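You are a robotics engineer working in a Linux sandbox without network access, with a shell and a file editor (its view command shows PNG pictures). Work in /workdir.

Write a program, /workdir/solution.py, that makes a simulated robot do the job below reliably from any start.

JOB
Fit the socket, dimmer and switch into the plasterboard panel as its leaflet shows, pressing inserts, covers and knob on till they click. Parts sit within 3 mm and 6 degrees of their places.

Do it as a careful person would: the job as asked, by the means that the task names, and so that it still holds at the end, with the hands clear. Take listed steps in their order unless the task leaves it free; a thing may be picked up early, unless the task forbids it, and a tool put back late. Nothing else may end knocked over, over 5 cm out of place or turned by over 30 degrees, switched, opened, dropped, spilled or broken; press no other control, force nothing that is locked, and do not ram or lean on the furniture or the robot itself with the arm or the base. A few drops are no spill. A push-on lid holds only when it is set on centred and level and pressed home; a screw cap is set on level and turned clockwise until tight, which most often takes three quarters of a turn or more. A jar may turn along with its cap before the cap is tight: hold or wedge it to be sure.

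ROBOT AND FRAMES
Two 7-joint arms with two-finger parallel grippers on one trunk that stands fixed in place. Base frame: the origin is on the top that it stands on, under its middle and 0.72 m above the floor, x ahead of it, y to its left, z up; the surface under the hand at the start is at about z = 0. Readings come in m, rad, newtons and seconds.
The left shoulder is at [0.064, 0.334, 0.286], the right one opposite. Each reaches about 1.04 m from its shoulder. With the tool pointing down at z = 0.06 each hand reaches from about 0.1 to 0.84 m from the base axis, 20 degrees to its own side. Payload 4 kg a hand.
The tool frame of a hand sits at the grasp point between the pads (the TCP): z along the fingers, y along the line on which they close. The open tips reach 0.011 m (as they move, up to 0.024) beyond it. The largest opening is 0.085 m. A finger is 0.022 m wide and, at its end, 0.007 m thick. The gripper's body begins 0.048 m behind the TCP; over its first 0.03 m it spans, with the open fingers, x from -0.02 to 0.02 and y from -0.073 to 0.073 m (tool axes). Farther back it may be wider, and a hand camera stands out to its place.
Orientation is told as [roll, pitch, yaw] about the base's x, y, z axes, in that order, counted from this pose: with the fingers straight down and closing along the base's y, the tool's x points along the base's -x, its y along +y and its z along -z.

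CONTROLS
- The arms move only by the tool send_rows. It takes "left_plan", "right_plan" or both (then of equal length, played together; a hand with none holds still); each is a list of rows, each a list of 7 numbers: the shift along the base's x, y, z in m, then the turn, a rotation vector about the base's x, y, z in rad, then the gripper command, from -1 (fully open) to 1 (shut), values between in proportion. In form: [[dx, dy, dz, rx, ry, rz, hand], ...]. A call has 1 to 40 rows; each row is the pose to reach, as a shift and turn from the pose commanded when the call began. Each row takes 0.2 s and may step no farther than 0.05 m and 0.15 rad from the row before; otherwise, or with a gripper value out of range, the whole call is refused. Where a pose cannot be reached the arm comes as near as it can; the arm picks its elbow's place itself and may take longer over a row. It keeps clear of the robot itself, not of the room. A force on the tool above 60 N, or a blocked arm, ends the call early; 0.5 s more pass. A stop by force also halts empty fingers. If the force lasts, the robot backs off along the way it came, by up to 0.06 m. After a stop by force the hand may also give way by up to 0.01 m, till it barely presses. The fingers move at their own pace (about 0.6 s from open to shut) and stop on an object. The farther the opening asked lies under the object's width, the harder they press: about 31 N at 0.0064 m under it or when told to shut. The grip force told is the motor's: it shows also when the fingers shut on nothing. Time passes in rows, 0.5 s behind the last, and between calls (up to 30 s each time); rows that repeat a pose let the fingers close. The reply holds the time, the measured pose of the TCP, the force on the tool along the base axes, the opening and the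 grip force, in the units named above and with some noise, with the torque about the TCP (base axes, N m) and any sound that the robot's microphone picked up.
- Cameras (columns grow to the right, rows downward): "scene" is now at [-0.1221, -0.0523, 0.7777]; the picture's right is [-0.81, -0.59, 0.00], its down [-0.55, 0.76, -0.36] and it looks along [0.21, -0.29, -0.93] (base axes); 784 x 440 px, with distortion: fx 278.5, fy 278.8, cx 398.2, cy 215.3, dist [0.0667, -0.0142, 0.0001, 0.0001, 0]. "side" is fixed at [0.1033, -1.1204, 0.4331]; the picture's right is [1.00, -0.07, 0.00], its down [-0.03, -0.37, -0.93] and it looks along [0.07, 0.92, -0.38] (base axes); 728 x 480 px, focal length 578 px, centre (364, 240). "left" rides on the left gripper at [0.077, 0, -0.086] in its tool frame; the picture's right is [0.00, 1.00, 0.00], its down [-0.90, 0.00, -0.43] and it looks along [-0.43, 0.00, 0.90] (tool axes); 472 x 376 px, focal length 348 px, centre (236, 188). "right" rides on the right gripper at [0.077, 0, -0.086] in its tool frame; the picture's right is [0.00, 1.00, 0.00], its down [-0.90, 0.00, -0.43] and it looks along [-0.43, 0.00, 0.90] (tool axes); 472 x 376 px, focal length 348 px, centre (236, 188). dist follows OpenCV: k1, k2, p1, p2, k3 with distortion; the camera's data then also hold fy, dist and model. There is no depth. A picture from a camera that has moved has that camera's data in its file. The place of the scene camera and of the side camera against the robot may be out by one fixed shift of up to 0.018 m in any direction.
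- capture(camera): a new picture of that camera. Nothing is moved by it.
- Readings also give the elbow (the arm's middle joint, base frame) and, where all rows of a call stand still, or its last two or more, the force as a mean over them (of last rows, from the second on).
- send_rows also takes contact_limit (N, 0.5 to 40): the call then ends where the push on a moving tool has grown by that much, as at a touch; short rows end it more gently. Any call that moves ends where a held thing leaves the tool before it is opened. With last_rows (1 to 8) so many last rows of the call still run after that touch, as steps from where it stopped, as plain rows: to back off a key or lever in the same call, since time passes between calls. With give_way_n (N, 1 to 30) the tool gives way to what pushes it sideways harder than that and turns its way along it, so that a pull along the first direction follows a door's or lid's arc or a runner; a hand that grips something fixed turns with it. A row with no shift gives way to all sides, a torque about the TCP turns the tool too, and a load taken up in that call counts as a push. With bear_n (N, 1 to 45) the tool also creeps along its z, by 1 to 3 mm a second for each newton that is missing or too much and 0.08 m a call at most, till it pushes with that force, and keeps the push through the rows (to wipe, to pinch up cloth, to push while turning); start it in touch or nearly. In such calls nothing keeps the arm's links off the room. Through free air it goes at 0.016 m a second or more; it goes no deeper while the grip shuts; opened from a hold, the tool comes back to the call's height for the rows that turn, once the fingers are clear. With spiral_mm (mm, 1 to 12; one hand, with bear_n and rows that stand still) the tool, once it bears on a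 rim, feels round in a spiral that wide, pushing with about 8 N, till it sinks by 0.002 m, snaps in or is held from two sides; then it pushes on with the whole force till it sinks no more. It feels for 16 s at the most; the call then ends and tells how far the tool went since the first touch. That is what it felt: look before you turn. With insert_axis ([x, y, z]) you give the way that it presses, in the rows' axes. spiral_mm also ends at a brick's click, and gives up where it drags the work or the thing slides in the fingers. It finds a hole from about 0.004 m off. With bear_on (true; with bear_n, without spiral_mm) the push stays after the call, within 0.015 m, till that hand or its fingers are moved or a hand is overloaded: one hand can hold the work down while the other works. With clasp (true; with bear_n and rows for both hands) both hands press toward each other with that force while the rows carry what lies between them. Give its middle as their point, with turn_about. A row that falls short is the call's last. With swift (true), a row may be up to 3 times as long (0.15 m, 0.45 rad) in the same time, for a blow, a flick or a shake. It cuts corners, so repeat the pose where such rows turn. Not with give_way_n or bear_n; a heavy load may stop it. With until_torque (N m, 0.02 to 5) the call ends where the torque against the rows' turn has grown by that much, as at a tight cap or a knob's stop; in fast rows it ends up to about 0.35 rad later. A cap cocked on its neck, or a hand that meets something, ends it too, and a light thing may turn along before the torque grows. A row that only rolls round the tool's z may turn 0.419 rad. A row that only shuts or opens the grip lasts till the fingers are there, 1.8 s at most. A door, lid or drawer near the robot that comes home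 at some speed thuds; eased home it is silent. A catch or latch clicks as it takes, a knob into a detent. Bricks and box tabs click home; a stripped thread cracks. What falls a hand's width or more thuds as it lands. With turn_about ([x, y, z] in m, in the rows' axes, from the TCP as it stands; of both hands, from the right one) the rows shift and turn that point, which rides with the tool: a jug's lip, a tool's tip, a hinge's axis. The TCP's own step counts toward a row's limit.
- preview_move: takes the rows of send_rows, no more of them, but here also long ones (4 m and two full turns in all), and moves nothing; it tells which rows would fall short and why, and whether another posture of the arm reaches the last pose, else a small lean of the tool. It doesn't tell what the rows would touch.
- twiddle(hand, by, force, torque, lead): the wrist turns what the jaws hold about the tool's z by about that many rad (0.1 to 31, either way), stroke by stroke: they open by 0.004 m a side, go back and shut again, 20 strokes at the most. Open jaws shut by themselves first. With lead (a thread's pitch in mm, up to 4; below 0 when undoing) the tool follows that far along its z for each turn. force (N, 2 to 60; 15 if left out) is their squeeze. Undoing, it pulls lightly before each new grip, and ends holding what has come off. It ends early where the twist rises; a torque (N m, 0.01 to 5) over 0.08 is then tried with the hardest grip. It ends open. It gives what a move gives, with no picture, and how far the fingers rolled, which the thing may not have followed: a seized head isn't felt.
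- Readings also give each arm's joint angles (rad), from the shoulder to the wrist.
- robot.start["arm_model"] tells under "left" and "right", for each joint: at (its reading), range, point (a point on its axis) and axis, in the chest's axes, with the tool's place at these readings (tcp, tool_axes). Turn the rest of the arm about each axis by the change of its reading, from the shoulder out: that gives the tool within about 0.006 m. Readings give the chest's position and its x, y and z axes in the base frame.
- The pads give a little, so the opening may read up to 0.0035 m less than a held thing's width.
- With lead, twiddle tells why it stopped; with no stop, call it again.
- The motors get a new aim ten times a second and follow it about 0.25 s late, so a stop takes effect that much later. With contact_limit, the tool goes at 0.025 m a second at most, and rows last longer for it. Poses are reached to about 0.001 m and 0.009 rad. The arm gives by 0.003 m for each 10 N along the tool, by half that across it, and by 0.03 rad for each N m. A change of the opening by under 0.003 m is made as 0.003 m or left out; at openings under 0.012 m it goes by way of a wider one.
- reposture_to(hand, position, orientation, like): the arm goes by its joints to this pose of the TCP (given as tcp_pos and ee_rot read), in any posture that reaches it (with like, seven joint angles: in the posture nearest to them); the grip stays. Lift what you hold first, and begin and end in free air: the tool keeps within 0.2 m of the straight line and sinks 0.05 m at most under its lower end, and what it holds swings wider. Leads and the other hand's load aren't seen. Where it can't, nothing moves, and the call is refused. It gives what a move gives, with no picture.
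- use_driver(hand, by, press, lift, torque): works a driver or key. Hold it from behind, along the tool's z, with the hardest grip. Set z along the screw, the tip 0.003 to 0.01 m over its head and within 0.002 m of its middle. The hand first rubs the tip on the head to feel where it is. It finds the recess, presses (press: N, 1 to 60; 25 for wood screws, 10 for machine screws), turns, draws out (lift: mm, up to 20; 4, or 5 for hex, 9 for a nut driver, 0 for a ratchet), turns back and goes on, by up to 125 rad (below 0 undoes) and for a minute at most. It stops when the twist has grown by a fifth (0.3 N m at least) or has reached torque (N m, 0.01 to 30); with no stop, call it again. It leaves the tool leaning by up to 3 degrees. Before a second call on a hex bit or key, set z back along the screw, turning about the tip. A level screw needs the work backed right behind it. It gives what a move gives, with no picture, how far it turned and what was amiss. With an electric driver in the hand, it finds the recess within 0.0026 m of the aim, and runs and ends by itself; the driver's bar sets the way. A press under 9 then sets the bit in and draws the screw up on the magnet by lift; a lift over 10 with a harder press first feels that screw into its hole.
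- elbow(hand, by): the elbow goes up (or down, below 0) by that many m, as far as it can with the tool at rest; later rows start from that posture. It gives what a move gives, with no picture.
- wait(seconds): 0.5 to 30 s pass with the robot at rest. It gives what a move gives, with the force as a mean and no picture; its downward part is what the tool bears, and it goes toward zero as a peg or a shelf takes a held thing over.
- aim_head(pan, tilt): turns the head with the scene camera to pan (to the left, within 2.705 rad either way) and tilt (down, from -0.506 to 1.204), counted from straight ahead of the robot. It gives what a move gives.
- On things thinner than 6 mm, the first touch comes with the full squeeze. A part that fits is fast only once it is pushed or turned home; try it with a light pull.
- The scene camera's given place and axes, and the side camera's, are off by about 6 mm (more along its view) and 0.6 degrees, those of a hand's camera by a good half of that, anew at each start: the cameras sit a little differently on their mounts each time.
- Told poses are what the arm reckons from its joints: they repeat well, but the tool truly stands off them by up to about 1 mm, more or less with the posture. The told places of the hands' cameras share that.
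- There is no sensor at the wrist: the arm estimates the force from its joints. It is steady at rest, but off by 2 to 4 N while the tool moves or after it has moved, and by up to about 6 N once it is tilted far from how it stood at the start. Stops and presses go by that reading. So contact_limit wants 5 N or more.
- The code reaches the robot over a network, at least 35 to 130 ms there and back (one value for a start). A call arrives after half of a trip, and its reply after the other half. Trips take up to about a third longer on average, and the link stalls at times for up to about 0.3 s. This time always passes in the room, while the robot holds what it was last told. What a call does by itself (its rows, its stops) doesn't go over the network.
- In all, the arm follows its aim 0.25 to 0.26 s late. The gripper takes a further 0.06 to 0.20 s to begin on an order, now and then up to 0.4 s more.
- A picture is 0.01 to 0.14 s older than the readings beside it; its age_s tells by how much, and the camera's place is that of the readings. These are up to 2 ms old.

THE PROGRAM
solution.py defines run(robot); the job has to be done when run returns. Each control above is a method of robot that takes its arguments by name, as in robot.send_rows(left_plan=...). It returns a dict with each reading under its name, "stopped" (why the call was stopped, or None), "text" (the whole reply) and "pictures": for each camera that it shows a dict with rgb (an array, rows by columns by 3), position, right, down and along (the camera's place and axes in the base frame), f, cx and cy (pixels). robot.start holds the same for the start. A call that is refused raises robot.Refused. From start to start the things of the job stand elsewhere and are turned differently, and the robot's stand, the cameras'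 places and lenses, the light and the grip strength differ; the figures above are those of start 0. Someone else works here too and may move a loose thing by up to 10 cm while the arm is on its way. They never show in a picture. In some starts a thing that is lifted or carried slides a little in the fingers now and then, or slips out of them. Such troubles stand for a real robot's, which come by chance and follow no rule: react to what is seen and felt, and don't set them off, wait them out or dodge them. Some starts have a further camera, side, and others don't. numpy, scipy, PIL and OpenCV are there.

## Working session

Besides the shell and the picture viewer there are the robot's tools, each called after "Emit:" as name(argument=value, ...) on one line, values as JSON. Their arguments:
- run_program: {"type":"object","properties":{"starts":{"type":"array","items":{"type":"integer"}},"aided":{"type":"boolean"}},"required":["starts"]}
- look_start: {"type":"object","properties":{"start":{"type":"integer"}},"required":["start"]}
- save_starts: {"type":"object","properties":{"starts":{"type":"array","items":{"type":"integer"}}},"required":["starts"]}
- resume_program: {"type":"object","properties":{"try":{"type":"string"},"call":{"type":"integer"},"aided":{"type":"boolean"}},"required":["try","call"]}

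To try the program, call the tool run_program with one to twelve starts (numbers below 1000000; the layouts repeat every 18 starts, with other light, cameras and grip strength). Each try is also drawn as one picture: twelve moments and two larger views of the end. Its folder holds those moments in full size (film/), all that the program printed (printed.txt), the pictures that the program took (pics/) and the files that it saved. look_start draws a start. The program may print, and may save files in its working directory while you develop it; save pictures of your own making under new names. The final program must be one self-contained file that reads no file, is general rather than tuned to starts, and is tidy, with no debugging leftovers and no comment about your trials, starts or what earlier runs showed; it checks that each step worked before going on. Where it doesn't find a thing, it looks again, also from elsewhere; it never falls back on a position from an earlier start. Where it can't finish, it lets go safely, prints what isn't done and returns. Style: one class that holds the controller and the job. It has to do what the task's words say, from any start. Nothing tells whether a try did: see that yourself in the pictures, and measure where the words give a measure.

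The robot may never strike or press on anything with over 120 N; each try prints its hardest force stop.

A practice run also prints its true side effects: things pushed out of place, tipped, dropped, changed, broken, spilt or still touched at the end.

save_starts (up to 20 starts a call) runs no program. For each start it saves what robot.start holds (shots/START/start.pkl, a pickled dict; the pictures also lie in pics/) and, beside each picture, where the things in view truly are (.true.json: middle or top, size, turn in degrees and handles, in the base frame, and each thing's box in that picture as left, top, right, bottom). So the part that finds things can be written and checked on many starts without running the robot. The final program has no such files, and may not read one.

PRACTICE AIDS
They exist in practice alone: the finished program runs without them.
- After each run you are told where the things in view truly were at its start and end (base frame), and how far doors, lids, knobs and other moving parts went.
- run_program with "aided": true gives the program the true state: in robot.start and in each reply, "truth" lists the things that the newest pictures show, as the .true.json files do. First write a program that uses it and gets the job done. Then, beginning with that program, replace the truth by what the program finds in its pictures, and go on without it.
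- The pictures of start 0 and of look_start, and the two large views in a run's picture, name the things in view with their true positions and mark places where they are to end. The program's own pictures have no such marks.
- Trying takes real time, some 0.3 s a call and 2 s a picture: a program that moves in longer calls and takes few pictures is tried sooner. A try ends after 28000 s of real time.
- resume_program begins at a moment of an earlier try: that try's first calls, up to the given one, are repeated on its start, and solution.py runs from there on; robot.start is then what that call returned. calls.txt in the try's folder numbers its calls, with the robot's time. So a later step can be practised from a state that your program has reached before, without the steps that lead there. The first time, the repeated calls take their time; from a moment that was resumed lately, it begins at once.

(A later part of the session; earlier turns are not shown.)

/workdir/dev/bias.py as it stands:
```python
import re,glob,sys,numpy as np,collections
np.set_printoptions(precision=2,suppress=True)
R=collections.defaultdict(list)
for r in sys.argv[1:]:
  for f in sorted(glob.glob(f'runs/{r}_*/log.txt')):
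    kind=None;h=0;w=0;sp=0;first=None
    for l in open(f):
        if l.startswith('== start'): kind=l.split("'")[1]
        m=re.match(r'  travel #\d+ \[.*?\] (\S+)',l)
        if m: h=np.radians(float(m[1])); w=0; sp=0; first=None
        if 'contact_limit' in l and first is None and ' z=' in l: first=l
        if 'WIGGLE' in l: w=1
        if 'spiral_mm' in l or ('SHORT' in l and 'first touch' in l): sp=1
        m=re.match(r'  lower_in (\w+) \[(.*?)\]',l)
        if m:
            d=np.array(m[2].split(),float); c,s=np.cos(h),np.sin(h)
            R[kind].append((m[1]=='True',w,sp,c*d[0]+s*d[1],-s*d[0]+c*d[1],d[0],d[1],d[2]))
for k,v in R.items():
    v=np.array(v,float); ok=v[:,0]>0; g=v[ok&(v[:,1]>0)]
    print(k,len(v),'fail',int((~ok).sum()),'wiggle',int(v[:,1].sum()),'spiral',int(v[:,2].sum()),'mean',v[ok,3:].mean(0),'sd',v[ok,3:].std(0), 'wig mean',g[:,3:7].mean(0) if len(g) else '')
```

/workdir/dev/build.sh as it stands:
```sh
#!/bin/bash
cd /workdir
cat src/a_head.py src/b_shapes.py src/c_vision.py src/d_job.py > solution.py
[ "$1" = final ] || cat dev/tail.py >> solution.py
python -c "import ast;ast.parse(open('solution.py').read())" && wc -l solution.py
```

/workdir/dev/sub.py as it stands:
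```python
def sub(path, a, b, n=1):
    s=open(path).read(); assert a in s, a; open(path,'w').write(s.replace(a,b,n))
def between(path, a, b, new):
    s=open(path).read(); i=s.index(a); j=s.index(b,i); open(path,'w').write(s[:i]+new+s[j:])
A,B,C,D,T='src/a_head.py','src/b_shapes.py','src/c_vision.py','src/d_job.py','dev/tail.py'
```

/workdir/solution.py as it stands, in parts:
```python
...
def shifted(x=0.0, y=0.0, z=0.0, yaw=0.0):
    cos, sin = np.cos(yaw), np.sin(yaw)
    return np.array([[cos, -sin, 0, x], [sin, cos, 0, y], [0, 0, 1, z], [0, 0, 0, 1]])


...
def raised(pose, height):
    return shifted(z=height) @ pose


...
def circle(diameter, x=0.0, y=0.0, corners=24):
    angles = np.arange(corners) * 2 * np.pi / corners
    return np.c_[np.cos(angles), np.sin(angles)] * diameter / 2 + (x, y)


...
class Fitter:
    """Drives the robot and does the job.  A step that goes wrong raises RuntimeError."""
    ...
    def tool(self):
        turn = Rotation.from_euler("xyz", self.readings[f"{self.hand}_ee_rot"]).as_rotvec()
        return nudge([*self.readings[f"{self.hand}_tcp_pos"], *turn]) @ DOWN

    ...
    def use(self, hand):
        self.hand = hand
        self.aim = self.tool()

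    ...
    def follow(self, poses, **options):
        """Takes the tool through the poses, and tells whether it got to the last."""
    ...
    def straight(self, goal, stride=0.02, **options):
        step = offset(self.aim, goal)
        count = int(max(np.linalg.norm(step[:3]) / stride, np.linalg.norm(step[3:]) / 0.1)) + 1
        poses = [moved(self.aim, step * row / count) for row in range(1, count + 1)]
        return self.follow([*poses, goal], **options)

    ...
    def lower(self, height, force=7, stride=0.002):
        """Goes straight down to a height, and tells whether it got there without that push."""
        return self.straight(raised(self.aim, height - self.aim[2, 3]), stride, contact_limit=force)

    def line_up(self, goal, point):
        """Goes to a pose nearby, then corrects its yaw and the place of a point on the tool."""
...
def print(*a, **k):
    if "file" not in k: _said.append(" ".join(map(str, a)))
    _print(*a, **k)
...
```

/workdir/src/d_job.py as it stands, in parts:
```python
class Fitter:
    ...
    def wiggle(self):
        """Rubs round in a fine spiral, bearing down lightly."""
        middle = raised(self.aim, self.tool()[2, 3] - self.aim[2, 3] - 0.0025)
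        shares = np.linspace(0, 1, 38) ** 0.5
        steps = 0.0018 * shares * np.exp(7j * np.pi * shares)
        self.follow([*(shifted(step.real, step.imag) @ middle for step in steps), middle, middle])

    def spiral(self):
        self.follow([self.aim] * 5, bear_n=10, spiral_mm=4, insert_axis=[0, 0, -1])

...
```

```bash
cd /workdir && sed -n 315,319p runs/065_start204/calls.txt | cut -c1-120; dev/build.sh final; cat >> solution.py <<'E'


def run(robot):
    s = Fitter.__new__(Fitter)
    s.robot, s.readings, s.sounds, s.held, s.gap = robot, dict(robot.start), "", None, 0.0
    s.use("right")
    top = s.aim.copy()
    rng = np.random.default_rng(1)
    def touch(x, y):
        s.straight(raised(s.aim, top[2, 3] - s.aim[2, 3] + 0.001), 0.01)
        s.line_up(shifted(x, y, 0.001) @ top, np.eye(4))
        s.lower(top[2, 3] - 0.0055)
        return (top[2, 3] - s.tool()[2, 3]) * 1000
    g = np.arange(-3, 4) * 0.0004
    for x in g:
        print("%.1f" % (x * 1000), " ".join("%.1f" % touch(x, y) for y in g))
    def pattern(R, turns, press, n=38):
        def f():
            middle = raised(s.aim, s.tool()[2, 3] - s.aim[2, 3] - press)
            sh = np.linspace(0, 1, n) ** 0.5
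            st = R * sh * np.exp(2j * np.pi * turns * sh)
            s.follow([*(shifted(p.real, p.imag) @ middle for p in st), middle, middle])
        return f
    def old():
        middle = raised(s.aim, s.tool()[2, 3] - s.aim[2, 3] - 0.0025)
        s.follow([middle, *(shifted(x, y) @ middle for d in (0.002, 0.0034) for x, y in circle(d, corners=10)), middle, middle])
    P = dict(old=old, new=pattern(0.0018, 3.5, 0.0025), light=pattern(0.0018, 3.5, 0.0015), fine=pattern(0.0013, 4, 0.0015),
             wide=pattern(0.0025, 4, 0.0025), long=pattern(0.002, 7, 0.0018, 78))
    offs = rng.normal(size=(12, 2)) * 0.0006
    for k, f in P.items():
        out = []
        for x, y in offs:
            z = touch(x, y)
            if z > 4.5:
                out.append("in"); continue
            f()
            out.append("%.1f" % ((top[2, 3] - s.tool()[2, 3]) * 1000 - z))
        print(k, *out)
E
```

```text
315 541.0 s send_rows
316 542.0 s send_rows
317 543.1 s send_rows
318 551.7 s send_rows
319 552.7 s send_rows
1776 solution.py
```

Emit:
resume_program(try="065_start204", call=316)

```text
start 204: the program ran to its end; ended at 1866 s after 732 calls; force stops 0; side effects: gang socket cover is still touched; picture: runs/066_start204/film.png
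truly, at the start (base frame, m): wall box middle [0.102, -0.103, 0.024], turned -100.0 degrees; wall box middle [0.241, -0.052, 0.024], turned -104.0 degrees; wall box middle [0.465, -0.032, 0.024], turned -129.0 degrees; triple frame middle [0.425, -0.243, 0.006], turned -86.0 degrees; socket insert middle [0.404, -0.492, 0.02], turned -108.0 degrees; dimmer insert middle [0.127, -0.524, 0.028], turned -120.0 degrees; switch insert middle [0.283, -0.513, 0.02], turned -113.0 degrees; socket cover middle [0.118, 0.009, 0.007], turned -104.0 degrees; dimmer cover middle [0.293, -0.646, 0.007], turned -98.0 degrees; switch rocker middle [0.367, 0.049, 0.007], turned -80.0 degrees; dimmer knob middle [0.412, -0.617, 0.008], turned -86.0 degrees; panel leaflet middle [0.614, -0.32, 0.133], turned -96.0 degrees; worn stator middle [0.34, 0.155, 0.05], turned -90.0 degrees; wing nut middle [0.43, 0.17, 0.012], turned -120.0 degrees; new stator middle [0.24, 0.16, 0.05], turned -90.0 degrees
truly, at the end (base frame, m): wall box middle [0.26, -0.351, 0.034], turned -89.0 degrees; wall box middle [0.26, -0.209, 0.034], turned -89.0 degrees; wall box middle [0.26, -0.28, 0.034], turned -91.0 degrees; triple frame middle [0.259, -0.28, 0.062], turned -90.0 degrees; socket insert middle [0.26, -0.209, 0.05], turned -90.0 degrees; dimmer insert middle [0.26, -0.28, 0.057], turned -90.0 degrees; switch insert middle [0.26, -0.351, 0.05], turned -90.0 degrees; socket cover middle [0.264, -0.21, 0.076], turned -90.0 degrees; dimmer cover middle [0.293, -0.646, 0.007], turned -98.0 degrees; switch rocker middle [0.367, 0.049, 0.007], turned -80.0 degrees; dimmer knob middle [0.412, -0.617, 0.008], turned -86.0 degrees; scrap tray middle [0.275, 0.545, 0.018], turned -90.0 degrees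; outlet flange middle [0.405, 0.375, 0.027], turned -87.0 degrees; panel leaflet middle [0.614, -0.32, 0.133], turned -96.0 degrees; new stator middle [0.24, 0.16, 0.05], turned -90.0 degrees; worn stator middle [0.34, 0.155, 0.05], turned -90.0 degrees
-1.2 1.5 1.5 1.3 1.6 5.4 4.7 1.2
-0.8 1.3 1.4 6.3 1.3 1.6 5.2 1.4
-0.4 1.5 1.3 1.5 1.3 5.3 1.3 1.0
0.0 1.6 1.4 1.4 1.5 1.3 1.3 1.4
0.4 1.3 1.4 1.5 1.5 1.4 1.5 1.4
0.8 1.4 1.2 1.3 1.4 1.2 1.2 1.0
1.2 1.7 1.7 1.5 1.4 1.3 1.4 1.2
old 0.7 0.6 -0.1 0.1 0.0 0.1 0.4 0.1 0.3 0.1 0.2 0.7
new 0.3 0.4 0.2 0.7 0.1 0.1 2.2 0.1 0.0 1.0 0.2 0.0
light 0.5 2.1 1.6 1.8 0.0 0.0 1.3 in 1.9 2.1 1.7 0.1
fine 0.0 1.9 0.1 1.4 1.7 0.1 1.7 1.4 2.1 1.0 0.1 -0.2
wide 0.2 3.1 2.9 in 0.0 0.1 3.2 2.9 in 2.1 -0.2 0.3
long 2.1 1.7 0.4 2.1 0.5 0.6 2.0 0.2 2.1 2.3 0.2 0.1
```

```bash
cd /workdir && cat > dev/wig.py <<'E'


def run(robot):
    s = Fitter.__new__(Fitter)
    s.robot, s.readings, s.sounds, s.held, s.gap = robot, dict(robot.start), "", None, 0.0
    s.use(HAND)
    top = s.aim.copy()
    rng = np.random.default_rng(1)
    def depth(): return (top[2, 3] - s.tool()[2, 3]) * 1000
    def touch(x, y):
        s.straight(raised(s.aim, top[2, 3] - s.aim[2, 3] + 0.001), 0.01)
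        s.line_up(shifted(x, y, 0.001) @ top, np.eye(4))
        s.lower(top[2, 3] - 0.0075)
        return depth()
    def rings(press, ds, corners=12):
        def f():
            z = s.tool()[2, 3]
            middle = raised(s.aim, z - s.aim[2, 3] - press)
            for d in ds:
                s.follow([shifted(x, y) @ middle for x, y in circle(d, corners=corners)])
                if s.tool()[2, 3] < z - 0.0007:
                    middle[:2, 3] = s.tool()[:2, 3]
                    break
            s.straight(middle)
        return f
    def old():
        middle = raised(s.aim, s.tool()[2, 3] - s.aim[2, 3] - 0.0025)
        s.follow([middle, *(shifted(x, y) @ middle for d in (0.002, 0.0034) for x, y in circle(d, corners=10)), middle, middle])
    P = dict(old=old, p15=rings(0.0015, np.arange(0.0016, 0.007, 0.0008)), p10=rings(0.001, np.arange(0.0016, 0.007, 0.0008)),
             p20=rings(0.002, np.arange(0.002, 0.008, 0.0008)))
    out = {k: [] for k in P}
    for x, y in rng.normal(size=(9, 2)) * 0.0006:
        for k, f in P.items():
            z = touch(x, y)
            if z > 6:
                out[k].append("in"); continue
            t = s.readings["time"]
            f()
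            t = s.readings["time"] - t
            s.lower(top[2, 3] - 0.0075)
            out[k].append("%.1f>%.1f(%.0f)" % (z, depth(), t))
    for k in P: print(k, *out[k])
E
dev/build.sh final; echo 'HAND="right"' >> solution.py; cat dev/wig.py >> solution.py
```

```text
1776 solution.py
```

Emit:
resume_program(try="065_start204", call=316)

```text
start 204: the program ran to its end; ended at 1109 s after 348 calls; force stops 0; side effects: gang socket cover is still touched; picture: runs/067_start204/film.png
truly, at the start (base frame, m): wall box middle [0.102, -0.103, 0.024], turned -100.0 degrees; wall box middle [0.241, -0.052, 0.024], turned -104.0 degrees; wall box middle [0.465, -0.032, 0.024], turned -129.0 degrees; triple frame middle [0.425, -0.243, 0.006], turned -86.0 degrees; socket insert middle [0.404, -0.492, 0.02], turned -108.0 degrees; dimmer insert middle [0.127, -0.524, 0.028], turned -120.0 degrees; switch insert middle [0.283, -0.513, 0.02], turned -113.0 degrees; socket cover middle [0.118, 0.009, 0.007], turned -104.0 degrees; dimmer cover middle [0.293, -0.646, 0.007], turned -98.0 degrees; switch rocker middle [0.367, 0.049, 0.007], turned -80.0 degrees; dimmer knob middle [0.412, -0.617, 0.008], turned -86.0 degrees; panel leaflet middle [0.614, -0.32, 0.133], turned -96.0 degrees; worn stator middle [0.34, 0.155, 0.05], turned -90.0 degrees; wing nut middle [0.43, 0.17, 0.012], turned -120.0 degrees; new stator middle [0.24, 0.16, 0.05], turned -90.0 degrees
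truly, at the end (base frame, m): wall box middle [0.26, -0.351, 0.034], turned -89.0 degrees; wall box middle [0.26, -0.28, 0.034], turned -91.0 degrees; triple frame middle [0.261, -0.28, 0.062], turned -90.0 degrees; socket insert middle [0.26, -0.209, 0.05], turned -90.0 degrees; dimmer insert middle [0.26, -0.28, 0.057], turned -90.0 degrees; switch insert middle [0.26, -0.351, 0.05], turned -90.0 degrees; socket cover middle [0.262, -0.21, 0.076], turned -91.0 degrees; dimmer cover middle [0.293, -0.646, 0.007], turned -98.0 degrees; switch rocker middle [0.367, 0.049, 0.007], turned -80.0 degrees; dimmer knob middle [0.412, -0.617, 0.008], turned -86.0 degrees; scrap tray middle [0.275, 0.545, 0.018], turned -90.0 degrees; outlet flange middle [0.405, 0.375, 0.027], turned -87.0 degrees; panel leaflet middle [0.614, -0.32, 0.133], turned -96.0 degrees; new stator middle [0.24, 0.16, 0.05], turned -90.0 degrees; worn stator middle [0.34, 0.155, 0.05], turned -90.0 degrees; wing nut middle [0.43, 0.17, 0.012], turned -120.0 degrees
old 1.4>1.8(5) 1.3>1.4(5) 1.9>2.0(5) 1.9>1.9(5) 2.0>2.0(5) 2.7>2.8(5) 2.4>2.7(5) in 1.6>2.3(5)
p15 1.5>8.0(13) 1.8>7.5(13) 2.0>7.5(13) 2.0>7.6(7) 1.9>8.1(22) 2.3>7.7(10) 2.5>7.6(10) 2.2>7.8(10) 2.4>7.8(10)
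p10 1.4>7.4(10) 1.7>7.7(13) 1.8>7.6(10) 2.3>7.2(10) 2.3>4.3(10) 2.4>7.7(7) 1.8>7.3(4) 2.0>7.3(4) 2.6>7.7(10)
p20 1.3>7.3(16) 1.4>5.2(19) 2.1>7.0(16) 2.0>7.5(16) 2.1>7.8(13) 2.3>7.3(13) 1.4>8.0(7) 1.7>7.5(4) 1.6>2.5(4)
```

```bash
cd /workdir && dev/build.sh final; echo 'HAND="left"' >> solution.py; cat dev/wig.py >> solution.py
```

```text
1776 solution.py
```

Emit:
resume_program(try="064_start196", call=359)

```text
start 196: the program ran to its end; ended at 1055 s after 290 calls; force stops 0; side effects: gang socket cover is still touched; picture: runs/068_start196/film.png
truly, at the start (base frame, m): wall box middle [0.108, -0.063, 0.024], turned -84.0 degrees; wall box middle [0.274, -0.042, 0.024], turned -107.0 degrees; wall box middle [0.408, -0.056, 0.024], turned -81.0 degrees; triple frame middle [0.402, -0.233, 0.006], turned -82.0 degrees; socket insert middle [0.434, -0.559, 0.02], turned -73.0 degrees; dimmer insert middle [0.181, -0.495, 0.028], turned -118.0 degrees; switch insert middle [0.329, -0.503, 0.02], turned -104.0 degrees; socket cover middle [0.175, 0.038, 0.007], turned -101.0 degrees; dimmer cover middle [0.196, -0.601, 0.007], turned -99.0 degrees; switch rocker middle [0.31, 0.063, 0.007], turned -78.0 degrees; dimmer knob middle [0.352, -0.597, 0.008], turned -116.0 degrees; panel leaflet middle [0.628, -0.233, 0.133], turned -100.0 degrees; worn stator middle [0.34, 0.155, 0.05], turned -90.0 degrees; wing nut middle [0.43, 0.17, 0.012], turned -120.0 degrees; new stator middle [0.24, 0.16, 0.05], turned -90.0 degrees
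truly, at the end (base frame, m): wall box middle [0.26, -0.351, 0.034], turned -89.0 degrees; wall box middle [0.26, -0.281, 0.034], turned -90.0 degrees; wall box middle [0.26, -0.209, 0.034], turned -89.0 degrees; triple frame middle [0.26, -0.28, 0.062], turned -90.0 degrees; socket insert middle [0.26, -0.209, 0.05], turned -90.0 degrees; dimmer insert middle [0.26, -0.28, 0.057], turned -90.0 degrees; switch insert middle [0.26, -0.351, 0.05], turned -89.0 degrees; socket cover middle [0.261, -0.21, 0.071], turned -90.0 degrees; dimmer cover middle [0.196, -0.601, 0.007], turned -99.0 degrees; switch rocker middle [0.31, 0.063, 0.007], turned -78.0 degrees; dimmer knob middle [0.352, -0.597, 0.008], turned -116.0 degrees; panel leaflet middle [0.628, -0.233, 0.133], turned -100.0 degrees; new stator middle [0.24, 0.16, 0.05], turned -90.0 degrees; worn stator middle [0.34, 0.155, 0.05], turned -90.0 degrees; wing nut middle [0.43, 0.17, 0.012], turned -120.0 degrees
old 3.5>7.2(5) 1.5>1.7(5) 2.4>6.9(5) 2.5>7.0(5) in in in in 1.7>2.0(5)
p15 1.7>7.9(7) 1.5>8.0(19) 1.9>7.9(7) in 2.4>6.8(4) in 2.7>6.9(4) 1.7>7.0(4) 1.7>7.6(13)
p10 in 1.6>7.4(13) 1.7>7.3(10) in 1.8>7.0(4) in 2.6>6.9(13) 2.2>7.3(4) 1.7>7.5(10)
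p20 1.5>7.7(10) 1.5>8.3(16) 1.6>7.1(7) in in 2.5>7.2(4) 1.7>8.0(7) in 1.8>7.2(13)
```

```bash
cd /workdir && python3 - <<'E'
exec(open('dev/sub.py').read())
between(D,'    def wiggle(self):','    def spiral(self):','''    def wiggle(self):
        """Rubs round in widening circles, bearing down lightly, till the held part sinks."""
        touch = self.tool()[2, 3]
        middle = raised(self.aim, touch - self.aim[2, 3] - 0.0015)
        for diameter in np.arange(0.0016, 0.007, 0.0008):
            self.follow([shifted(x, y) @ middle for x, y in circle(diameter, corners=12)])
            if self.tool()[2, 3] < touch - 0.0007:
                middle[:2, 3] = self.tool()[:2, 3]
                break
        self.straight(middle)

''')
E
dev/build.sh; tail -3 solution.py | cut -c1-120; python3 -c "import ast;ast.parse(open('solution.py').read())"; awk 'length>100{print FILENAME": "FNR}' src/*.py; diff <(cat src_before_fetch/d_job.py) src/d_job.py | grep -c '^[<>]'; sed -n '/def lower_in/,/def let_go/p' src/d_job.py
```

```text
1852 solution.py
    _last[:] = (r.support, len(r.points), r.pose) if r else (-1, 0, None)
    return r
_wrap("fetch", None, lambda s, p: L("  FETCH", _name(p.form), _mm(p.pose)))
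152
    def lower_in(self, seat):
        """Lowers the held part into its seat till it or the fingers touch; tells if it went in."""
        form, goal = self.held.form, seat @ np.linalg.inv(self.held.pose)
        self.line_up(raised(goal, form.mouth + 0.003), self.held.pose)
        for search in (None, self.wiggle, self.spiral):
            if search:
                search()
            self.lower(goal[2, 3] - 0.004)
            if self.tool()[2, 3] < goal[2, 3] + form.inside:
                return True
        return False

    def let_go(self):
```

Emit:
run_program(starts=[207,208,209,210,211,212,213,214,215,216,217,218])

```text
start 207: the program ran to its end; ended at 554 s after 366 calls; force stops 0; side effects: none; picture: runs/069_start207/film.png
truly, at the start (base frame, m): wall box middle [0.149, -0.064, 0.024], turned -121.0 degrees; wall box middle [0.277, -0.059, 0.024], turned -111.0 degrees; wall box middle [0.413, -0.004, 0.024], turned -113.0 degrees; triple frame middle [0.436, -0.275, 0.006], turned -106.0 degrees; socket insert middle [0.516, -0.481, 0.02], turned -106.0 degrees; dimmer insert middle [0.148, -0.511, 0.028], turned -119.0 degrees; switch insert middle [0.315, -0.532, 0.02], turned -101.0 degrees; socket cover middle [0.113, 0.061, 0.007], turned -119.0 degrees; dimmer cover middle [0.168, -0.633, 0.007], turned -102.0 degrees; switch rocker middle [0.31, 0.039, 0.007], turned -98.0 degrees; dimmer knob middle [0.371, -0.652, 0.008], turned -104.0 degrees; panel leaflet middle [0.629, -0.173, 0.133], turned -89.0 degrees; worn stator middle [0.34, 0.155, 0.05], turned -90.0 degrees; wing nut middle [0.43, 0.17, 0.012], turned -120.0 degrees; wing nut middle [0.43, 0.245, 0.012], turned -70.0 degrees
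truly, at the end (base frame, m): wall box middle [0.26, -0.28, 0.034], turned -88.0 degrees; wall box middle [0.26, -0.351, 0.034], turned -89.0 degrees; triple frame middle [0.26, -0.28, 0.062], turned -90.0 degrees; socket insert middle [0.26, -0.209, 0.05], turned -90.0 degrees; dimmer insert middle [0.26, -0.28, 0.057], turned -90.0 degrees; switch insert middle [0.26, -0.351, 0.05], turned -90.0 degrees; socket cover middle [0.26, -0.209, 0.066], turned -90.0 degrees; dimmer cover middle [0.26, -0.28, 0.066], turned -90.0 degrees; switch rocker middle [0.26, -0.351, 0.066], turned -90.0 degrees; dimmer knob middle [0.26, -0.28, 0.082], turned -82.0 degrees; scrap tray middle [0.275, 0.545, 0.018], turned -90.0 degrees; outlet flange middle [0.405, 0.375, 0.027], turned -87.0 degrees; pump leaflet middle [0.649, 0.335, 0.133], turned -90.0 degrees; wing nut middle [0.43, 0.245, 0.012], turned -70.0 degrees

start 208: the program ran to its end; ended at 856 s after 496 calls; force stops 0; side effects: none; picture: runs/069_start208/film.png
truly, at the start (base frame, m): wall box middle [0.122, -0.024, 0.024], turned -74.0 degrees; wall box middle [0.247, -0.057, 0.024], turned -79.0 degrees; wall box middle [0.405, -0.066, 0.024], turned -58.0 degrees; triple frame middle [0.406, -0.356, 0.006], turned -81.0 degrees; socket insert middle [0.458, -0.546, 0.02], turned -100.0 degrees; dimmer insert middle [0.144, -0.468, 0.028], turned -67.0 degrees; switch insert middle [0.246, -0.526, 0.02], turned -94.0 degrees; socket cover middle [0.224, 0.072, 0.007], turned -108.0 degrees; dimmer cover middle [0.32, -0.649, 0.007], turned -95.0 degrees; switch rocker middle [0.361, 0.033, 0.007], turned -75.0 degrees; dimmer knob middle [0.366, -0.534, 0.008], turned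 -121.0 degrees; panel leaflet middle [0.596, -0.15, 0.133], turned -85.0 degrees; worn stator middle [0.34, 0.155, 0.05], turned -90.0 degrees; wing nut middle [0.43, 0.17, 0.012], turned -120.0 degrees; new stator middle [0.24, 0.16, 0.05], turned -90.0 degrees
truly, at the end (base frame, m): wall box middle [0.26, -0.209, 0.034], turned -90.0 degrees; wall box middle [0.26, -0.352, 0.034], turned -91.0 degrees; triple frame middle [0.26, -0.28, 0.062], turned -90.0 degrees; socket insert middle [0.26, -0.209, 0.05], turned -90.0 degrees; dimmer insert middle [0.26, -0.28, 0.057], turned -90.0 degrees; switch insert middle [0.26, -0.351, 0.05], turned -90.0 degrees; socket cover middle [0.26, -0.209, 0.066], turned -90.0 degrees; dimmer cover middle [0.26, -0.28, 0.066], turned -90.0 degrees; switch rocker middle [0.26, -0.351, 0.066], turned -90.0 degrees; dimmer knob middle [0.26, -0.28, 0.082], turned -53.0 degrees; scrap tray middle [0.275, 0.545, 0.018], turned -90.0 degrees; outlet flange middle [0.405, 0.375, 0.027], turned -87.0 degrees; pump leaflet middle [0.649, 0.335, 0.133], turned -90.0 degrees; wing nut middle [0.43, 0.245, 0.012], turned -70.0 degrees
switch insert: it slipped out of the fingers

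start 209: the program ran to its end; ended at 859 s after 499 calls; force stops 0; side effects: none; picture: runs/069_start209/film.png
truly, at the start (base frame, m): wall box middle [0.129, -0.036, 0.024], turned -91.0 degrees; wall box middle [0.235, -0.032, 0.024], turned -100.0 degrees; wall box middle [0.425, -0.04, 0.024], turned -87.0 degrees; triple frame middle [0.413, -0.228, 0.006], turned -77.0 degrees; socket insert middle [0.413, -0.478, 0.02], turned -76.0 degrees; dimmer insert middle [0.191, -0.481, 0.028], turned -100.0 degrees; switch insert middle [0.314, -0.525, 0.02], turned -86.0 degrees; socket cover middle [0.243, 0.083, 0.007], turned -112.0 degrees; dimmer cover middle [0.173, -0.626, 0.007], turned -113.0 degrees; switch rocker middle [0.361, 0.052, 0.007], turned -62.0 degrees; dimmer knob middle [0.438, -0.563, 0.008], turned -65.0 degrees; panel leaflet middle [0.621, -0.321, 0.133], turned -88.0 degrees; worn stator middle [0.34, 0.155, 0.05], turned -90.0 degrees; wing nut middle [0.43, 0.17, 0.012], turned -120.0 degrees; new stator middle [0.24, 0.16, 0.05], turned -90.0 degrees
truly, at the end (base frame, m): wall box middle [0.26, -0.351, 0.034], turned -88.0 degrees; wall box middle [0.26, -0.208, 0.034], turned -90.0 degrees; triple frame middle [0.26, -0.28, 0.062], turned -90.0 degrees; socket insert middle [0.26, -0.209, 0.05], turned -90.0 degrees; dimmer insert middle [0.26, -0.28, 0.057], turned -90.0 degrees; switch insert middle [0.26, -0.351, 0.05], turned -90.0 degrees; socket cover middle [0.26, -0.209, 0.066], turned -90.0 degrees; dimmer cover middle [0.26, -0.28, 0.066], turned -90.0 degrees; switch rocker middle [0.26, -0.351, 0.066], turned -90.0 degrees; dimmer knob middle [0.26, -0.28, 0.082], turned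 -20.0 degrees; scrap tray middle [0.275, 0.545, 0.018], turned -90.0 degrees; outlet flange middle [0.405, 0.375, 0.027], turned -87.0 degrees; panel leaflet middle [0.621, -0.321, 0.133], turned -88.0 degrees; pump leaflet middle [0.649, 0.335, 0.133], turned -90.0 degrees; wing nut middle [0.43, 0.245, 0.012], turned -70.0 degrees
switch insert: it was not between the fingers
socket cover: it slipped out of the fingers
socket cover: it slipped out of the fingers

start 210: the program ran to its end; ended at 620 s after 398 calls; force stops 0; side effects: none; picture: runs/069_start210/film.png
truly, at the start (base frame, m): wall box middle [0.143, -0.103, 0.024], turned -122.0 degrees; wall box middle [0.308, -0.041, 0.024], turned -112.0 degrees; wall box middle [0.431, -0.083, 0.024], turned -92.0 degrees; triple frame middle [0.406, -0.264, 0.006], turned -82.0 degrees; socket insert middle [0.43, -0.489, 0.02], turned -112.0 degrees; dimmer insert middle [0.143, -0.494, 0.028], turned -87.0 degrees; switch insert middle [0.301, -0.52, 0.02], turned -99.0 degrees; socket cover middle [0.144, 0.073, 0.007], turned -118.0 degrees; dimmer cover middle [0.134, -0.617, 0.007], turned -97.0 degrees; switch rocker middle [0.413, 0.039, 0.007], turned -83.0 degrees; dimmer knob middle [0.311, -0.652, 0.008], turned -84.0 degrees; panel leaflet middle [0.613, -0.261, 0.133], turned -95.0 degrees; worn stator middle [0.34, 0.155, 0.05], turned -90.0 degrees; wing nut middle [0.43, 0.17, 0.012], turned -120.0 degrees; new stator middle [0.24, 0.16, 0.05], turned -90.0 degrees
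truly, at the end (base frame, m): wall box middle [0.26, -0.28, 0.034], turned -92.0 degrees; wall box middle [0.26, -0.208, 0.034], turned -90.0 degrees; triple frame middle [0.26, -0.28, 0.062], turned -90.0 degrees; socket insert middle [0.26, -0.209, 0.05], turned -90.0 degrees; dimmer insert middle [0.26, -0.28, 0.057], turned -90.0 degrees; switch insert middle [0.26, -0.351, 0.05], turned -90.0 degrees; socket cover middle [0.26, -0.209, 0.066], turned -90.0 degrees; dimmer cover middle [0.26, -0.28, 0.066], turned -90.0 degrees; switch rocker middle [0.26, -0.351, 0.066], turned -90.0 degrees; dimmer knob middle [0.26, -0.28, 0.082], turned -83.0 degrees; scrap tray middle [0.275, 0.545, 0.018], turned -90.0 degrees; outlet flange middle [0.405, 0.375, 0.027], turned -87.0 degrees; pump leaflet middle [0.649, 0.335, 0.133], turned -90.0 degrees; wing nut middle [0.43, 0.245, 0.012], turned -70.0 degrees; panel leaflet middle [0.613, -0.261, 0.133], turned -95.0 degrees

start 211: the program ran to its end; ended at 733 s after 435 calls; force stops 0; side effects: none; picture: runs/069_start211/film.png
truly, at the start (base frame, m): wall box middle [0.174, -0.035, 0.024], turned -103.0 degrees; wall box middle [0.329, -0.036, 0.024], turned -92.0 degrees; wall box middle [0.452, -0.008, 0.024], turned -72.0 degrees; triple frame middle [0.375, -0.276, 0.006], turned -89.0 degrees; socket insert middle [0.407, -0.552, 0.02], turned -96.0 degrees; dimmer insert middle [0.151, -0.443, 0.028], turned -70.0 degrees; switch insert middle [0.258, -0.514, 0.02], turned -102.0 degrees; socket cover middle [0.189, 0.074, 0.007], turned -80.0 degrees; dimmer cover middle [0.143, -0.633, 0.007], turned -65.0 degrees; switch rocker middle [0.356, 0.069, 0.007],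 turned -61.0 degrees; dimmer knob middle [0.342, -0.63, 0.008], turned -82.0 degrees; worn stator middle [0.34, 0.155, 0.05], turned -90.0 degrees; panel leaflet middle [0.6, -0.317, 0.133], turned -95.0 degrees; wing nut middle [0.43, 0.17, 0.012], turned -120.0 degrees; new stator middle [0.24, 0.16, 0.05], turned -90.0 degrees
truly, at the end (base frame, m): wall box middle [0.26, -0.28, 0.034], turned -88.0 degrees; wall box middle [0.26, -0.209, 0.034], turned -91.0 degrees; wall box middle [0.26, -0.351, 0.034], turned -90.0 degrees; triple frame middle [0.26, -0.28, 0.062], turned -90.0 degrees; socket insert middle [0.26, -0.209, 0.05], turned -90.0 degrees; dimmer insert middle [0.26, -0.28, 0.057], turned -90.0 degrees; switch insert middle [0.26, -0.351, 0.05], turned -90.0 degrees; socket cover middle [0.26, -0.209, 0.066], turned -90.0 degrees; dimmer cover middle [0.26, -0.28, 0.066], turned -90.0 degrees; switch rocker middle [0.26, -0.351, 0.066], turned -90.0 degrees; dimmer knob middle [0.26, -0.28, 0.082], turned -127.0 degrees; scrap tray middle [0.275, 0.545, 0.018], turned -90.0 degrees; outlet flange middle [0.405, 0.375, 0.027], turned -87.0 degrees; panel leaflet middle [0.6, -0.317, 0.133], turned -95.0 degrees; pump leaflet middle [0.649, 0.335, 0.133], turned -90.0 degrees; wing nut middle [0.43, 0.245, 0.012], turned -70.0 degrees

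start 212: the program ran to its end; ended at 612 s after 393 calls; force stops 0; side effects: none; picture: runs/069_start212/film.png
truly, at the start (base frame, m): wall box middle [0.122, -0.167, 0.024], turned -54.0 degrees; wall box middle [0.239, -0.073, 0.024], turned -101.0 degrees; wall box middle [0.407, -0.035, 0.024], turned -76.0 degrees; triple frame middle [0.383, -0.213, 0.006], turned -96.0 degrees; socket insert middle [0.484, -0.533, 0.02], turned -83.0 degrees; dimmer insert middle [0.123, -0.485, 0.028], turned -85.0 degrees; switch insert middle [0.325, -0.481, 0.02], turned -98.0 degrees; socket cover middle [0.1, -0.026, 0.007], turned -73.0 degrees; dimmer cover middle [0.181, -0.575, 0.007], turned -92.0 degrees; switch rocker middle [0.388, 0.067, 0.007], turned -118.0 degrees; dimmer knob middle [0.309, -0.605, 0.008], turned -115.0 degrees; panel leaflet middle [0.595, -0.217, 0.133], turned -94.0 degrees; worn stator middle [0.34, 0.155, 0.05], turned -90.0 degrees; wing nut middle [0.43, 0.17, 0.012], turned -120.0 degrees; wing nut middle [0.43, 0.245, 0.012], turned -70.0 degrees; new stator middle [0.24, 0.16, 0.05], turned -90.0 degrees
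truly, at the end (base frame, m): wall box middle [0.26, -0.351, 0.034], turned -90.0 degrees; wall box middle [0.26, -0.279, 0.034], turned -91.0 degrees; wall box middle [0.26, -0.209, 0.034], turned -89.0 degrees; triple frame middle [0.26, -0.28, 0.062], turned -90.0 degrees; socket insert middle [0.26, -0.209, 0.05], turned -90.0 degrees; dimmer insert middle [0.26, -0.28, 0.057], turned -90.0 degrees; switch insert middle [0.26, -0.351, 0.05], turned -90.0 degrees; socket cover middle [0.26, -0.209, 0.066], turned -90.0 degrees; dimmer cover middle [0.26, -0.28, 0.066], turned -90.0 degrees; switch rocker middle [0.26, -0.351, 0.066], turned -90.0 degrees; dimmer knob middle [0.26, -0.28, 0.082], turned -70.0 degrees; scrap tray middle [0.275, 0.545, 0.018], turned -90.0 degrees; outlet flange middle [0.405, 0.375, 0.027], turned -87.0 degrees; pump leaflet middle [0.649, 0.335, 0.133], turned -90.0 degrees; wing nut middle [0.43, 0.245, 0.012], turned -70.0 degrees

start 213: the program ran to its end; ended at 805 s after 463 calls; force stops 0; side effects: none; picture: runs/069_start213/film.png
truly, at the start (base frame, m): wall box middle [0.109, -0.064, 0.024], turned -97.0 degrees; wall box middle [0.287, -0.068, 0.024], turned -100.0 degrees; wall box middle [0.416, -0.037, 0.024], turned -84.0 degrees; triple frame middle [0.409, -0.351, 0.006], turned -89.0 degrees; socket insert middle [0.395, -0.585, 0.02], turned -85.0 degrees; dimmer insert middle [0.169, -0.504, 0.028], turned -83.0 degrees; switch insert middle [0.294, -0.497, 0.02], turned -107.0 degrees; socket cover middle [0.247, 0.026, 0.007], turned -54.0 degrees; dimmer cover middle [0.221, -0.596, 0.007], turned -88.0 degrees; switch rocker middle [0.393, 0.051, 0.007], turned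 -74.0 degrees; dimmer knob middle [0.315, -0.632, 0.008], turned -95.0 degrees; panel leaflet middle [0.656, -0.266, 0.133], turned -93.0 degrees; worn stator middle [0.34, 0.155, 0.05], turned -90.0 degrees; wing nut middle [0.43, 0.17, 0.012], turned -120.0 degrees; wing nut middle [0.43, 0.245, 0.012], turned -70.0 degrees; new stator middle [0.24, 0.16, 0.05], turned -90.0 degrees
truly, at the end (base frame, m): wall box middle [0.26, -0.351, 0.034], turned -93.0 degrees; wall box middle [0.26, -0.279, 0.034], turned -91.0 degrees; wall box middle [0.261, -0.209, 0.034], turned -90.0 degrees; triple frame middle [0.26, -0.28, 0.062], turned -90.0 degrees; socket insert middle [0.26, -0.209, 0.05], turned -90.0 degrees; dimmer insert middle [0.26, -0.28, 0.057], turned -90.0 degrees; switch insert middle [0.26, -0.351, 0.05], turned -90.0 degrees; socket cover middle [0.26, -0.209, 0.066], turned -90.0 degrees; dimmer cover middle [0.26, -0.28, 0.066], turned -90.0 degrees; switch rocker middle [0.26, -0.351, 0.066], turned -90.0 degrees; dimmer knob middle [0.26, -0.28, 0.082], turned -50.0 degrees; scrap tray middle [0.275, 0.545, 0.018], turned -90.0 degrees; outlet flange middle [0.405, 0.375, 0.027], turned -87.0 degrees; pump leaflet middle [0.649, 0.335, 0.133], turned -90.0 degrees; wing nut middle [0.43, 0.245, 0.012], turned -70.0 degrees
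switch rocker: it slipped out of the fingers

start 214: the program ran to its end; ended at 725 s after 412 calls; force stops 0; side effects: none; picture: runs/069_start214/film.png
truly, at the start (base frame, m): wall box middle [0.108, -0.063, 0.024], turned -84.0 degrees; wall box middle [0.274, -0.042, 0.024], turned -107.0 degrees; wall box middle [0.408, -0.056, 0.024], turned -81.0 degrees; triple frame middle [0.402, -0.233, 0.006], turned -82.0 degrees; socket insert middle [0.434, -0.559, 0.02], turned -73.0 degrees; dimmer insert middle [0.181, -0.495, 0.028], turned -118.0 degrees; switch insert middle [0.329, -0.503, 0.02], turned -104.0 degrees; socket cover middle [0.175, 0.038, 0.007], turned -101.0 degrees; dimmer cover middle [0.196, -0.601, 0.007], turned -99.0 degrees; switch rocker middle [0.31, 0.063, 0.007], turned -78.0 degrees; dimmer knob middle [0.352, -0.597, 0.008], turned -116.0 degrees; panel leaflet middle [0.628, -0.233, 0.133], turned -100.0 degrees; wing nut middle [0.43, 0.17, 0.012], turned -120.0 degrees; worn stator middle [0.34, 0.155, 0.05], turned -90.0 degrees; wing nut middle [0.43, 0.245, 0.012], turned -70.0 degrees; pump leaflet middle [0.649, 0.335, 0.133], turned -90.0 degrees
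truly, at the end (base frame, m): wall box middle [0.26, -0.351, 0.034], turned -90.0 degrees; wall box middle [0.26, -0.28, 0.034], turned -92.0 degrees; wall box middle [0.26, -0.209, 0.034], turned -91.0 degrees; triple frame middle [0.26, -0.28, 0.062], turned -90.0 degrees; socket insert middle [0.26, -0.209, 0.05], turned -90.0 degrees; dimmer insert middle [0.26, -0.28, 0.057], turned -90.0 degrees; switch insert middle [0.26, -0.351, 0.05], turned -90.0 degrees; socket cover middle [0.26, -0.209, 0.066], turned -90.0 degrees; dimmer cover middle [0.26, -0.28, 0.066], turned -90.0 degrees; switch rocker middle [0.26, -0.351, 0.066], turned -90.0 degrees; dimmer knob middle [0.26, -0.28, 0.082], turned 176.0 degrees; scrap tray middle [0.275, 0.545, 0.018], turned -90.0 degrees; outlet flange middle [0.405, 0.375, 0.027], turned -87.0 degrees; pump leaflet middle [0.649, 0.335, 0.133], turned -90.0 degrees; wing nut middle [0.43, 0.245, 0.012], turned -70.0 degrees
frame: it was not between the fingers

start 215: the program ran to its end; ended at 1184 s after 605 calls; force stops 0; side effects: none; picture: runs/069_start215/film.png
truly, at the start (base frame, m): wall box middle [0.504, 0.241, 0.024], turned -166.0 degrees; wall box middle [0.605, 0.053, 0.024], turned -169.0 degrees; wall box middle [0.603, -0.13, 0.024], turned 152.0 degrees; triple frame middle [0.428, -0.035, 0.006], turned -173.0 degrees; socket insert middle [0.102, -0.089, 0.02], turned -179.0 degrees; dimmer insert middle [0.251, 0.238, 0.028], turned -177.0 degrees; switch insert middle [0.177, 0.027, 0.02], turned -175.0 degrees; socket cover middle [0.615, 0.148, 0.007], turned 175.0 degrees; dimmer cover middle [0.119, 0.2, 0.007], turned -169.0 degrees; switch rocker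 middle [0.719, -0.04, 0.007], turned 164.0 degrees; dimmer knob middle [0.1, 0.095, 0.008], turned 176.0 degrees
truly, at the end (base frame, m): wall box middle [0.441, 0.089, 0.034], turned 179.0 degrees; wall box middle [0.37, 0.09, 0.034], turned -179.0 degrees; wall box middle [0.299, 0.09, 0.034], turned -179.0 degrees; triple frame middle [0.37, 0.09, 0.062], turned 0.0 degrees; socket insert middle [0.441, 0.09, 0.05], turned 180.0 degrees; dimmer insert middle [0.37, 0.09, 0.057], turned -180.0 degrees; socket cover middle [0.441, 0.09, 0.066], turned 180.0 degrees; dimmer cover middle [0.37, 0.09, 0.066], turned 180.0 degrees; switch rocker middle [0.299, 0.09, 0.066], turned 180.0 degrees; dimmer knob middle [0.37, 0.09, 0.082], turned -162.0 degrees
wall box: it slipped out of the fingers
frame: it slipped out of the fingers
frame: it slipped out of the fingers
switch rocker: it slipped out of the fingers

start 216: the program ran to its end; ended at 885 s after 507 calls; force stops 0; side effects: none; picture: runs/069_start216/film.png
truly, at the start (base frame, m): wall box middle [0.18, -0.077, 0.024], turned -108.0 degrees; wall box middle [0.313, -0.076, 0.024], turned -74.0 degrees; wall box middle [0.496, -0.101, 0.024], turned -74.0 degrees; triple frame middle [0.42, -0.278, 0.006], turned -90.0 degrees; socket insert middle [0.442, -0.521, 0.02], turned -82.0 degrees; dimmer insert middle [0.194, -0.488, 0.028], turned -86.0 degrees; switch insert middle [0.336, -0.509, 0.02], turned -104.0 degrees; socket cover middle [0.272, 0.079, 0.007], turned -79.0 degrees; dimmer cover middle [0.109, -0.565, 0.007], turned -94.0 degrees; switch rocker middle [0.382, 0.022, 0.007], turned -106.0 degrees; dimmer knob middle [0.321, -0.637, 0.008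], turned -76.0 degrees; worn stator middle [0.34, 0.155, 0.05], turned -90.0 degrees; panel leaflet middle [0.662, -0.22, 0.133], turned -91.0 degrees; wing nut middle [0.43, 0.17, 0.012], turned -120.0 degrees; new stator middle [0.24, 0.16, 0.05], turned -90.0 degrees
truly, at the end (base frame, m): wall box middle [0.26, -0.209, 0.034], turned -91.0 degrees; wall box middle [0.26, -0.351, 0.034], turned -90.0 degrees; triple frame middle [0.26, -0.279, 0.062], turned -90.0 degrees; socket insert middle [0.26, -0.209, 0.05], turned -90.0 degrees; dimmer insert middle [0.26, -0.28, 0.057], turned -90.0 degrees; switch insert middle [0.26, -0.351, 0.05], turned -90.0 degrees; socket cover middle [0.26, -0.209, 0.066], turned -90.0 degrees; dimmer cover middle [0.26, -0.28, 0.066], turned -90.0 degrees; switch rocker middle [0.26, -0.351, 0.066], turned -90.0 degrees; dimmer knob middle [0.26, -0.28, 0.082], turned -78.0 degrees; scrap tray middle [0.275, 0.545, 0.018], turned -90.0 degrees; outlet flange middle [0.405, 0.375, 0.027], turned -87.0 degrees; pump leaflet middle [0.649, 0.335, 0.133], turned -90.0 degrees; wing nut middle [0.43, 0.245, 0.012], turned -70.0 degrees
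socket cover: it slipped out of the fingers
dimmer cover: it slipped out of the fingers
switch rocker: it slipped out of the fingers

start 217: the program ran to its end; ended at 586 s after 377 calls; force stops 0; side effects: none; picture: runs/069_start217/film.png
truly, at the start (base frame, m): wall box middle [0.11, -0.136, 0.024], turned -94.0 degrees; wall box middle [0.249, -0.076, 0.024], turned -69.0 degrees; wall box middle [0.478, -0.046, 0.024], turned -104.0 degrees; triple frame middle [0.43, -0.257, 0.006], turned -82.0 degrees; socket insert middle [0.408, -0.469, 0.02], turned -107.0 degrees; dimmer insert middle [0.144, -0.521, 0.028], turned -103.0 degrees; switch insert middle [0.256, -0.498, 0.02], turned -99.0 degrees; socket cover middle [0.138, 0.001, 0.007], turned -122.0 degrees; dimmer cover middle [0.265, -0.608, 0.007], turned -81.0 degrees; switch rocker middle [0.33, 0.043, 0.007], turned -54.0 degrees; dimmer knob middle [0.366, -0.575, 0.008], turned -107.0 degrees; worn stator middle [0.34, 0.155, 0.05], turned -90.0 degrees; new stator middle [0.24, 0.16, 0.05], turned -90.0 degrees; panel leaflet middle [0.641, -0.251, 0.133], turned -89.0 degrees; wing nut middle [0.43, 0.17, 0.012], turned -120.0 degrees
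truly, at the end (base frame, m): wall box middle [0.26, -0.279, 0.034], turned -91.0 degrees; wall box middle [0.26, -0.209, 0.034], turned -88.0 degrees; wall box middle [0.26, -0.351, 0.034], turned -89.0 degrees; triple frame middle [0.26, -0.281, 0.062], turned -90.0 degrees; socket insert middle [0.26, -0.209, 0.05], turned -90.0 degrees; dimmer insert middle [0.26, -0.28, 0.057], turned -90.0 degrees; switch insert middle [0.26, -0.351, 0.05], turned -90.0 degrees; socket cover middle [0.26, -0.209, 0.066], turned -90.0 degrees; dimmer cover middle [0.26, -0.28, 0.066], turned -90.0 degrees; switch rocker middle [0.26, -0.351, 0.066], turned -90.0 degrees; dimmer knob middle [0.26, -0.28, 0.082], turned -61.0 degrees; scrap tray middle [0.275, 0.545, 0.018], turned -90.0 degrees; outlet flange middle [0.405, 0.375, 0.027], turned -87.0 degrees; pump leaflet middle [0.649, 0.335, 0.133], turned -90.0 degrees; wing nut middle [0.43, 0.245, 0.012], turned -70.0 degrees

start 218: the program ran to its end; ended at 560 s after 380 calls; force stops 0; side effects: none; picture: runs/069_start218/film.png
truly, at the start (base frame, m): wall box middle [0.148, -0.066, 0.024], turned -122.0 degrees; wall box middle [0.318, -0.076, 0.024], turned -90.0 degrees; wall box middle [0.458, -0.045, 0.024], turned -82.0 degrees; triple frame middle [0.424, -0.291, 0.006], turned -94.0 degrees; socket insert middle [0.378, -0.472, 0.02], turned -118.0 degrees; dimmer insert middle [0.181, -0.51, 0.028], turned -94.0 degrees; switch insert middle [0.276, -0.482, 0.02], turned -94.0 degrees; socket cover middle [0.153, 0.079, 0.007], turned -100.0 degrees; dimmer cover middle [0.149, -0.601, 0.007], turned -91.0 degrees; switch rocker middle [0.348, 0.022, 0.007], turned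 -99.0 degrees; dimmer knob middle [0.34, -0.607, 0.008], turned -58.0 degrees; worn stator middle [0.34, 0.155, 0.05], turned -90.0 degrees; wing nut middle [0.43, 0.17, 0.012], turned -120.0 degrees; panel leaflet middle [0.606, -0.352, 0.133], turned -93.0 degrees; new stator middle [0.24, 0.16, 0.05], turned -90.0 degrees
truly, at the end (base frame, m): wall box middle [0.26, -0.279, 0.034], turned -91.0 degrees; wall box middle [0.26, -0.209, 0.034], turned -89.0 degrees; triple frame middle [0.26, -0.28, 0.062], turned -90.0 degrees; socket insert middle [0.26, -0.209, 0.05], turned -90.0 degrees; dimmer insert middle [0.26, -0.28, 0.057], turned -90.0 degrees; switch insert middle [0.26, -0.351, 0.05], turned -91.0 degrees; socket cover middle [0.26, -0.209, 0.066], turned -90.0 degrees; dimmer cover middle [0.26, -0.28, 0.066], turned -90.0 degrees; switch rocker middle [0.26, -0.351, 0.066], turned -90.0 degrees; dimmer knob middle [0.26, -0.28, 0.082], turned -13.0 degrees; scrap tray middle [0.275, 0.545, 0.018], turned -90.0 degrees; outlet flange middle [0.405, 0.375, 0.027], turned -87.0 degrees; panel leaflet middle [0.606, -0.352, 0.133], turned -93.0 degrees; pump leaflet middle [0.649, 0.335, 0.133], turned -90.0 degrees; wing nut middle [0.43, 0.245, 0.012], turned -70.0 degrees
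```

```bash
cd /workdir && python3 dev/bias.py 069 | cut -c1-50; sed -n "/== start ('switch insert'/,/== ('frame'/p" runs/069_start215/log.txt | grep -E "snap|inspect|plan|SEARCH|==|RECOVER" | cut -c1-210
```

```text
wall box 36 fail 0 wiggle 0 spiral 0 mean [-0.   -
socket insert 12 fail 0 wiggle 0 spiral 0 mean [-0
dimmer insert 12 fail 0 wiggle 0 spiral 0 mean [ 0
switch insert 12 fail 0 wiggle 0 spiral 0 mean [-0
frame 12 fail 0 wiggle 1 spiral 0 mean [ 0.16  0.0
socket cover 12 fail 0 wiggle 8 spiral 1 mean [ 0.
dimmer cover 12 fail 0 wiggle 1 spiral 0 mean [ 0.
switch rocker 12 fail 0 wiggle 4 spiral 2 mean [ 0
knob 12 fail 0 wiggle 3 spiral 0 mean [-0.18  0.07
== start ('switch insert', 5)
  plan switch insert [176.4  25.9  -0. ] 5.2 cost 0.05 turn 180 lean 0.00 final
  plan switch insert [177.4  26.8  -0.3] 5.0 cost -0.25 turn 180 lean 0.00 final
   #218 t=381 {'contact_limit': 22} z=81.9 tip=59.9 F [2.0, 0.4, -0.1] w 0.044 the force on the tool changed by as much snap
  inspect [-1.  -0.1 -0.7] [-4. 12. -5.] sup 0.99 n 199
== ('switch insert',) None t=386 #222
== start ('frame', 6)
  plan frame [427.8 -33.8  -0.3] 6.8 cost 1.37 turn 180 lean 0.00 ('RELAY', '[607.5 304.4   0. ] 6.8')
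  plan frame [428.  -34.5  -0.3] 6.7 cost 1.07 turn 180 lean 0.00 ('RELAY', '[607.5 304.4   0. ] 6.7')
  plan frame [607.5 304.4   0. ] 6.7 cost 0.01 turn 180 lean 0.00 final
  plan frame [607.8 303.5  -0.6] 6.7 cost -0.29 turn 180 lean 0.00 final
  RECOVER #256 pic 60  w 0.0 [461.5 216.5 119.3] 180.0 sup 0.92 ['frame: it slipped out of the fingers']
  SEARCH frame [438.7 231.6   5.6] #263-277 [('[439.3 231.5  11.5] 5.1', 'tilt 3.14')] merits [(1763, 3.1), (1759, 3.1), (1755, 3.1)]
  plan frame [439.3 231.5  11.5] 5.1 cost 2.69 turn -90 lean 0.00 ('RELAY', '[ 239.6 -202.    12. ] 5.1')
  plan frame [438.7 232.4  10.3] 5.0 cost 2.39 turn -90 lean 0.00 ('RELAY', '[ 239.6 -202.    12. ] 5.0')
  SEARCH frame [ 239.6 -202.     6. ] #298-313 [('[ 239.6 -202.6   11.2] 5.3', 'tilt 3.13')] merits [(1847, 3.1), (1843, 3.1), (1843, 3.1)]
  plan frame [ 239.6 -202.6   11.2] 5.3 cost 1.65 turn -90 lean 0.69 ('RELAY', '[451.1 -92.4  40.5] 140.3')
  plan frame [ 239.1 -203.3    9.7] 5.4 cost 1.36 turn -90 lean 0.69 ('RELAY', '[451.1 -92.4  40.5] 140.4')
  SEARCH frame [454.9 -87.8  40.5] #337-350 [('[451.3 -92.7  40.5] -80.8', 'tilt 1.57')] merits [(1652, 1.6), (1635, 1.6), (1635, 1.6)]
  plan frame [451.3 -92.7  40.5] -80.8 cost 0.33 turn 90 lean 0.69 ('RELAY', '[ 277. -195.    0.] 9.2')
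  plan frame [451.3 -92.8  40.3] -51.0 cost 0.04 turn 90 lean 0.69 ('RELAY', '[ 443.9 -138.     0. ] 39.0')
  RECOVER #367 pic 82  w 0.0 [ 406.2 -148.   232.4] 129.3 sup 1.00 ['frame: it slipped out of the fingers']
  SEARCH frame [ 445.4 -140.1    5.6] #375-388 [('[ 445.8 -140.4   -1. ] -142.5', 'tilt 0.00')] merits [(1226, 0.0), (1226, 0.0), (1226, 0.0)]
  plan frame [ 445.8 -140.4   -1. ] -142.5 cost 0.06 turn -0 lean 0.00 final
  plan frame [ 446.  -140.3   -0.6] 37.5 cost -0.24 turn 180 lean 0.00 final
  inspect [ 0.3  0.4 -0.5] [ 3.  6. -2.] sup 1.00 n 249
== ('frame',) None t=876 #413
```

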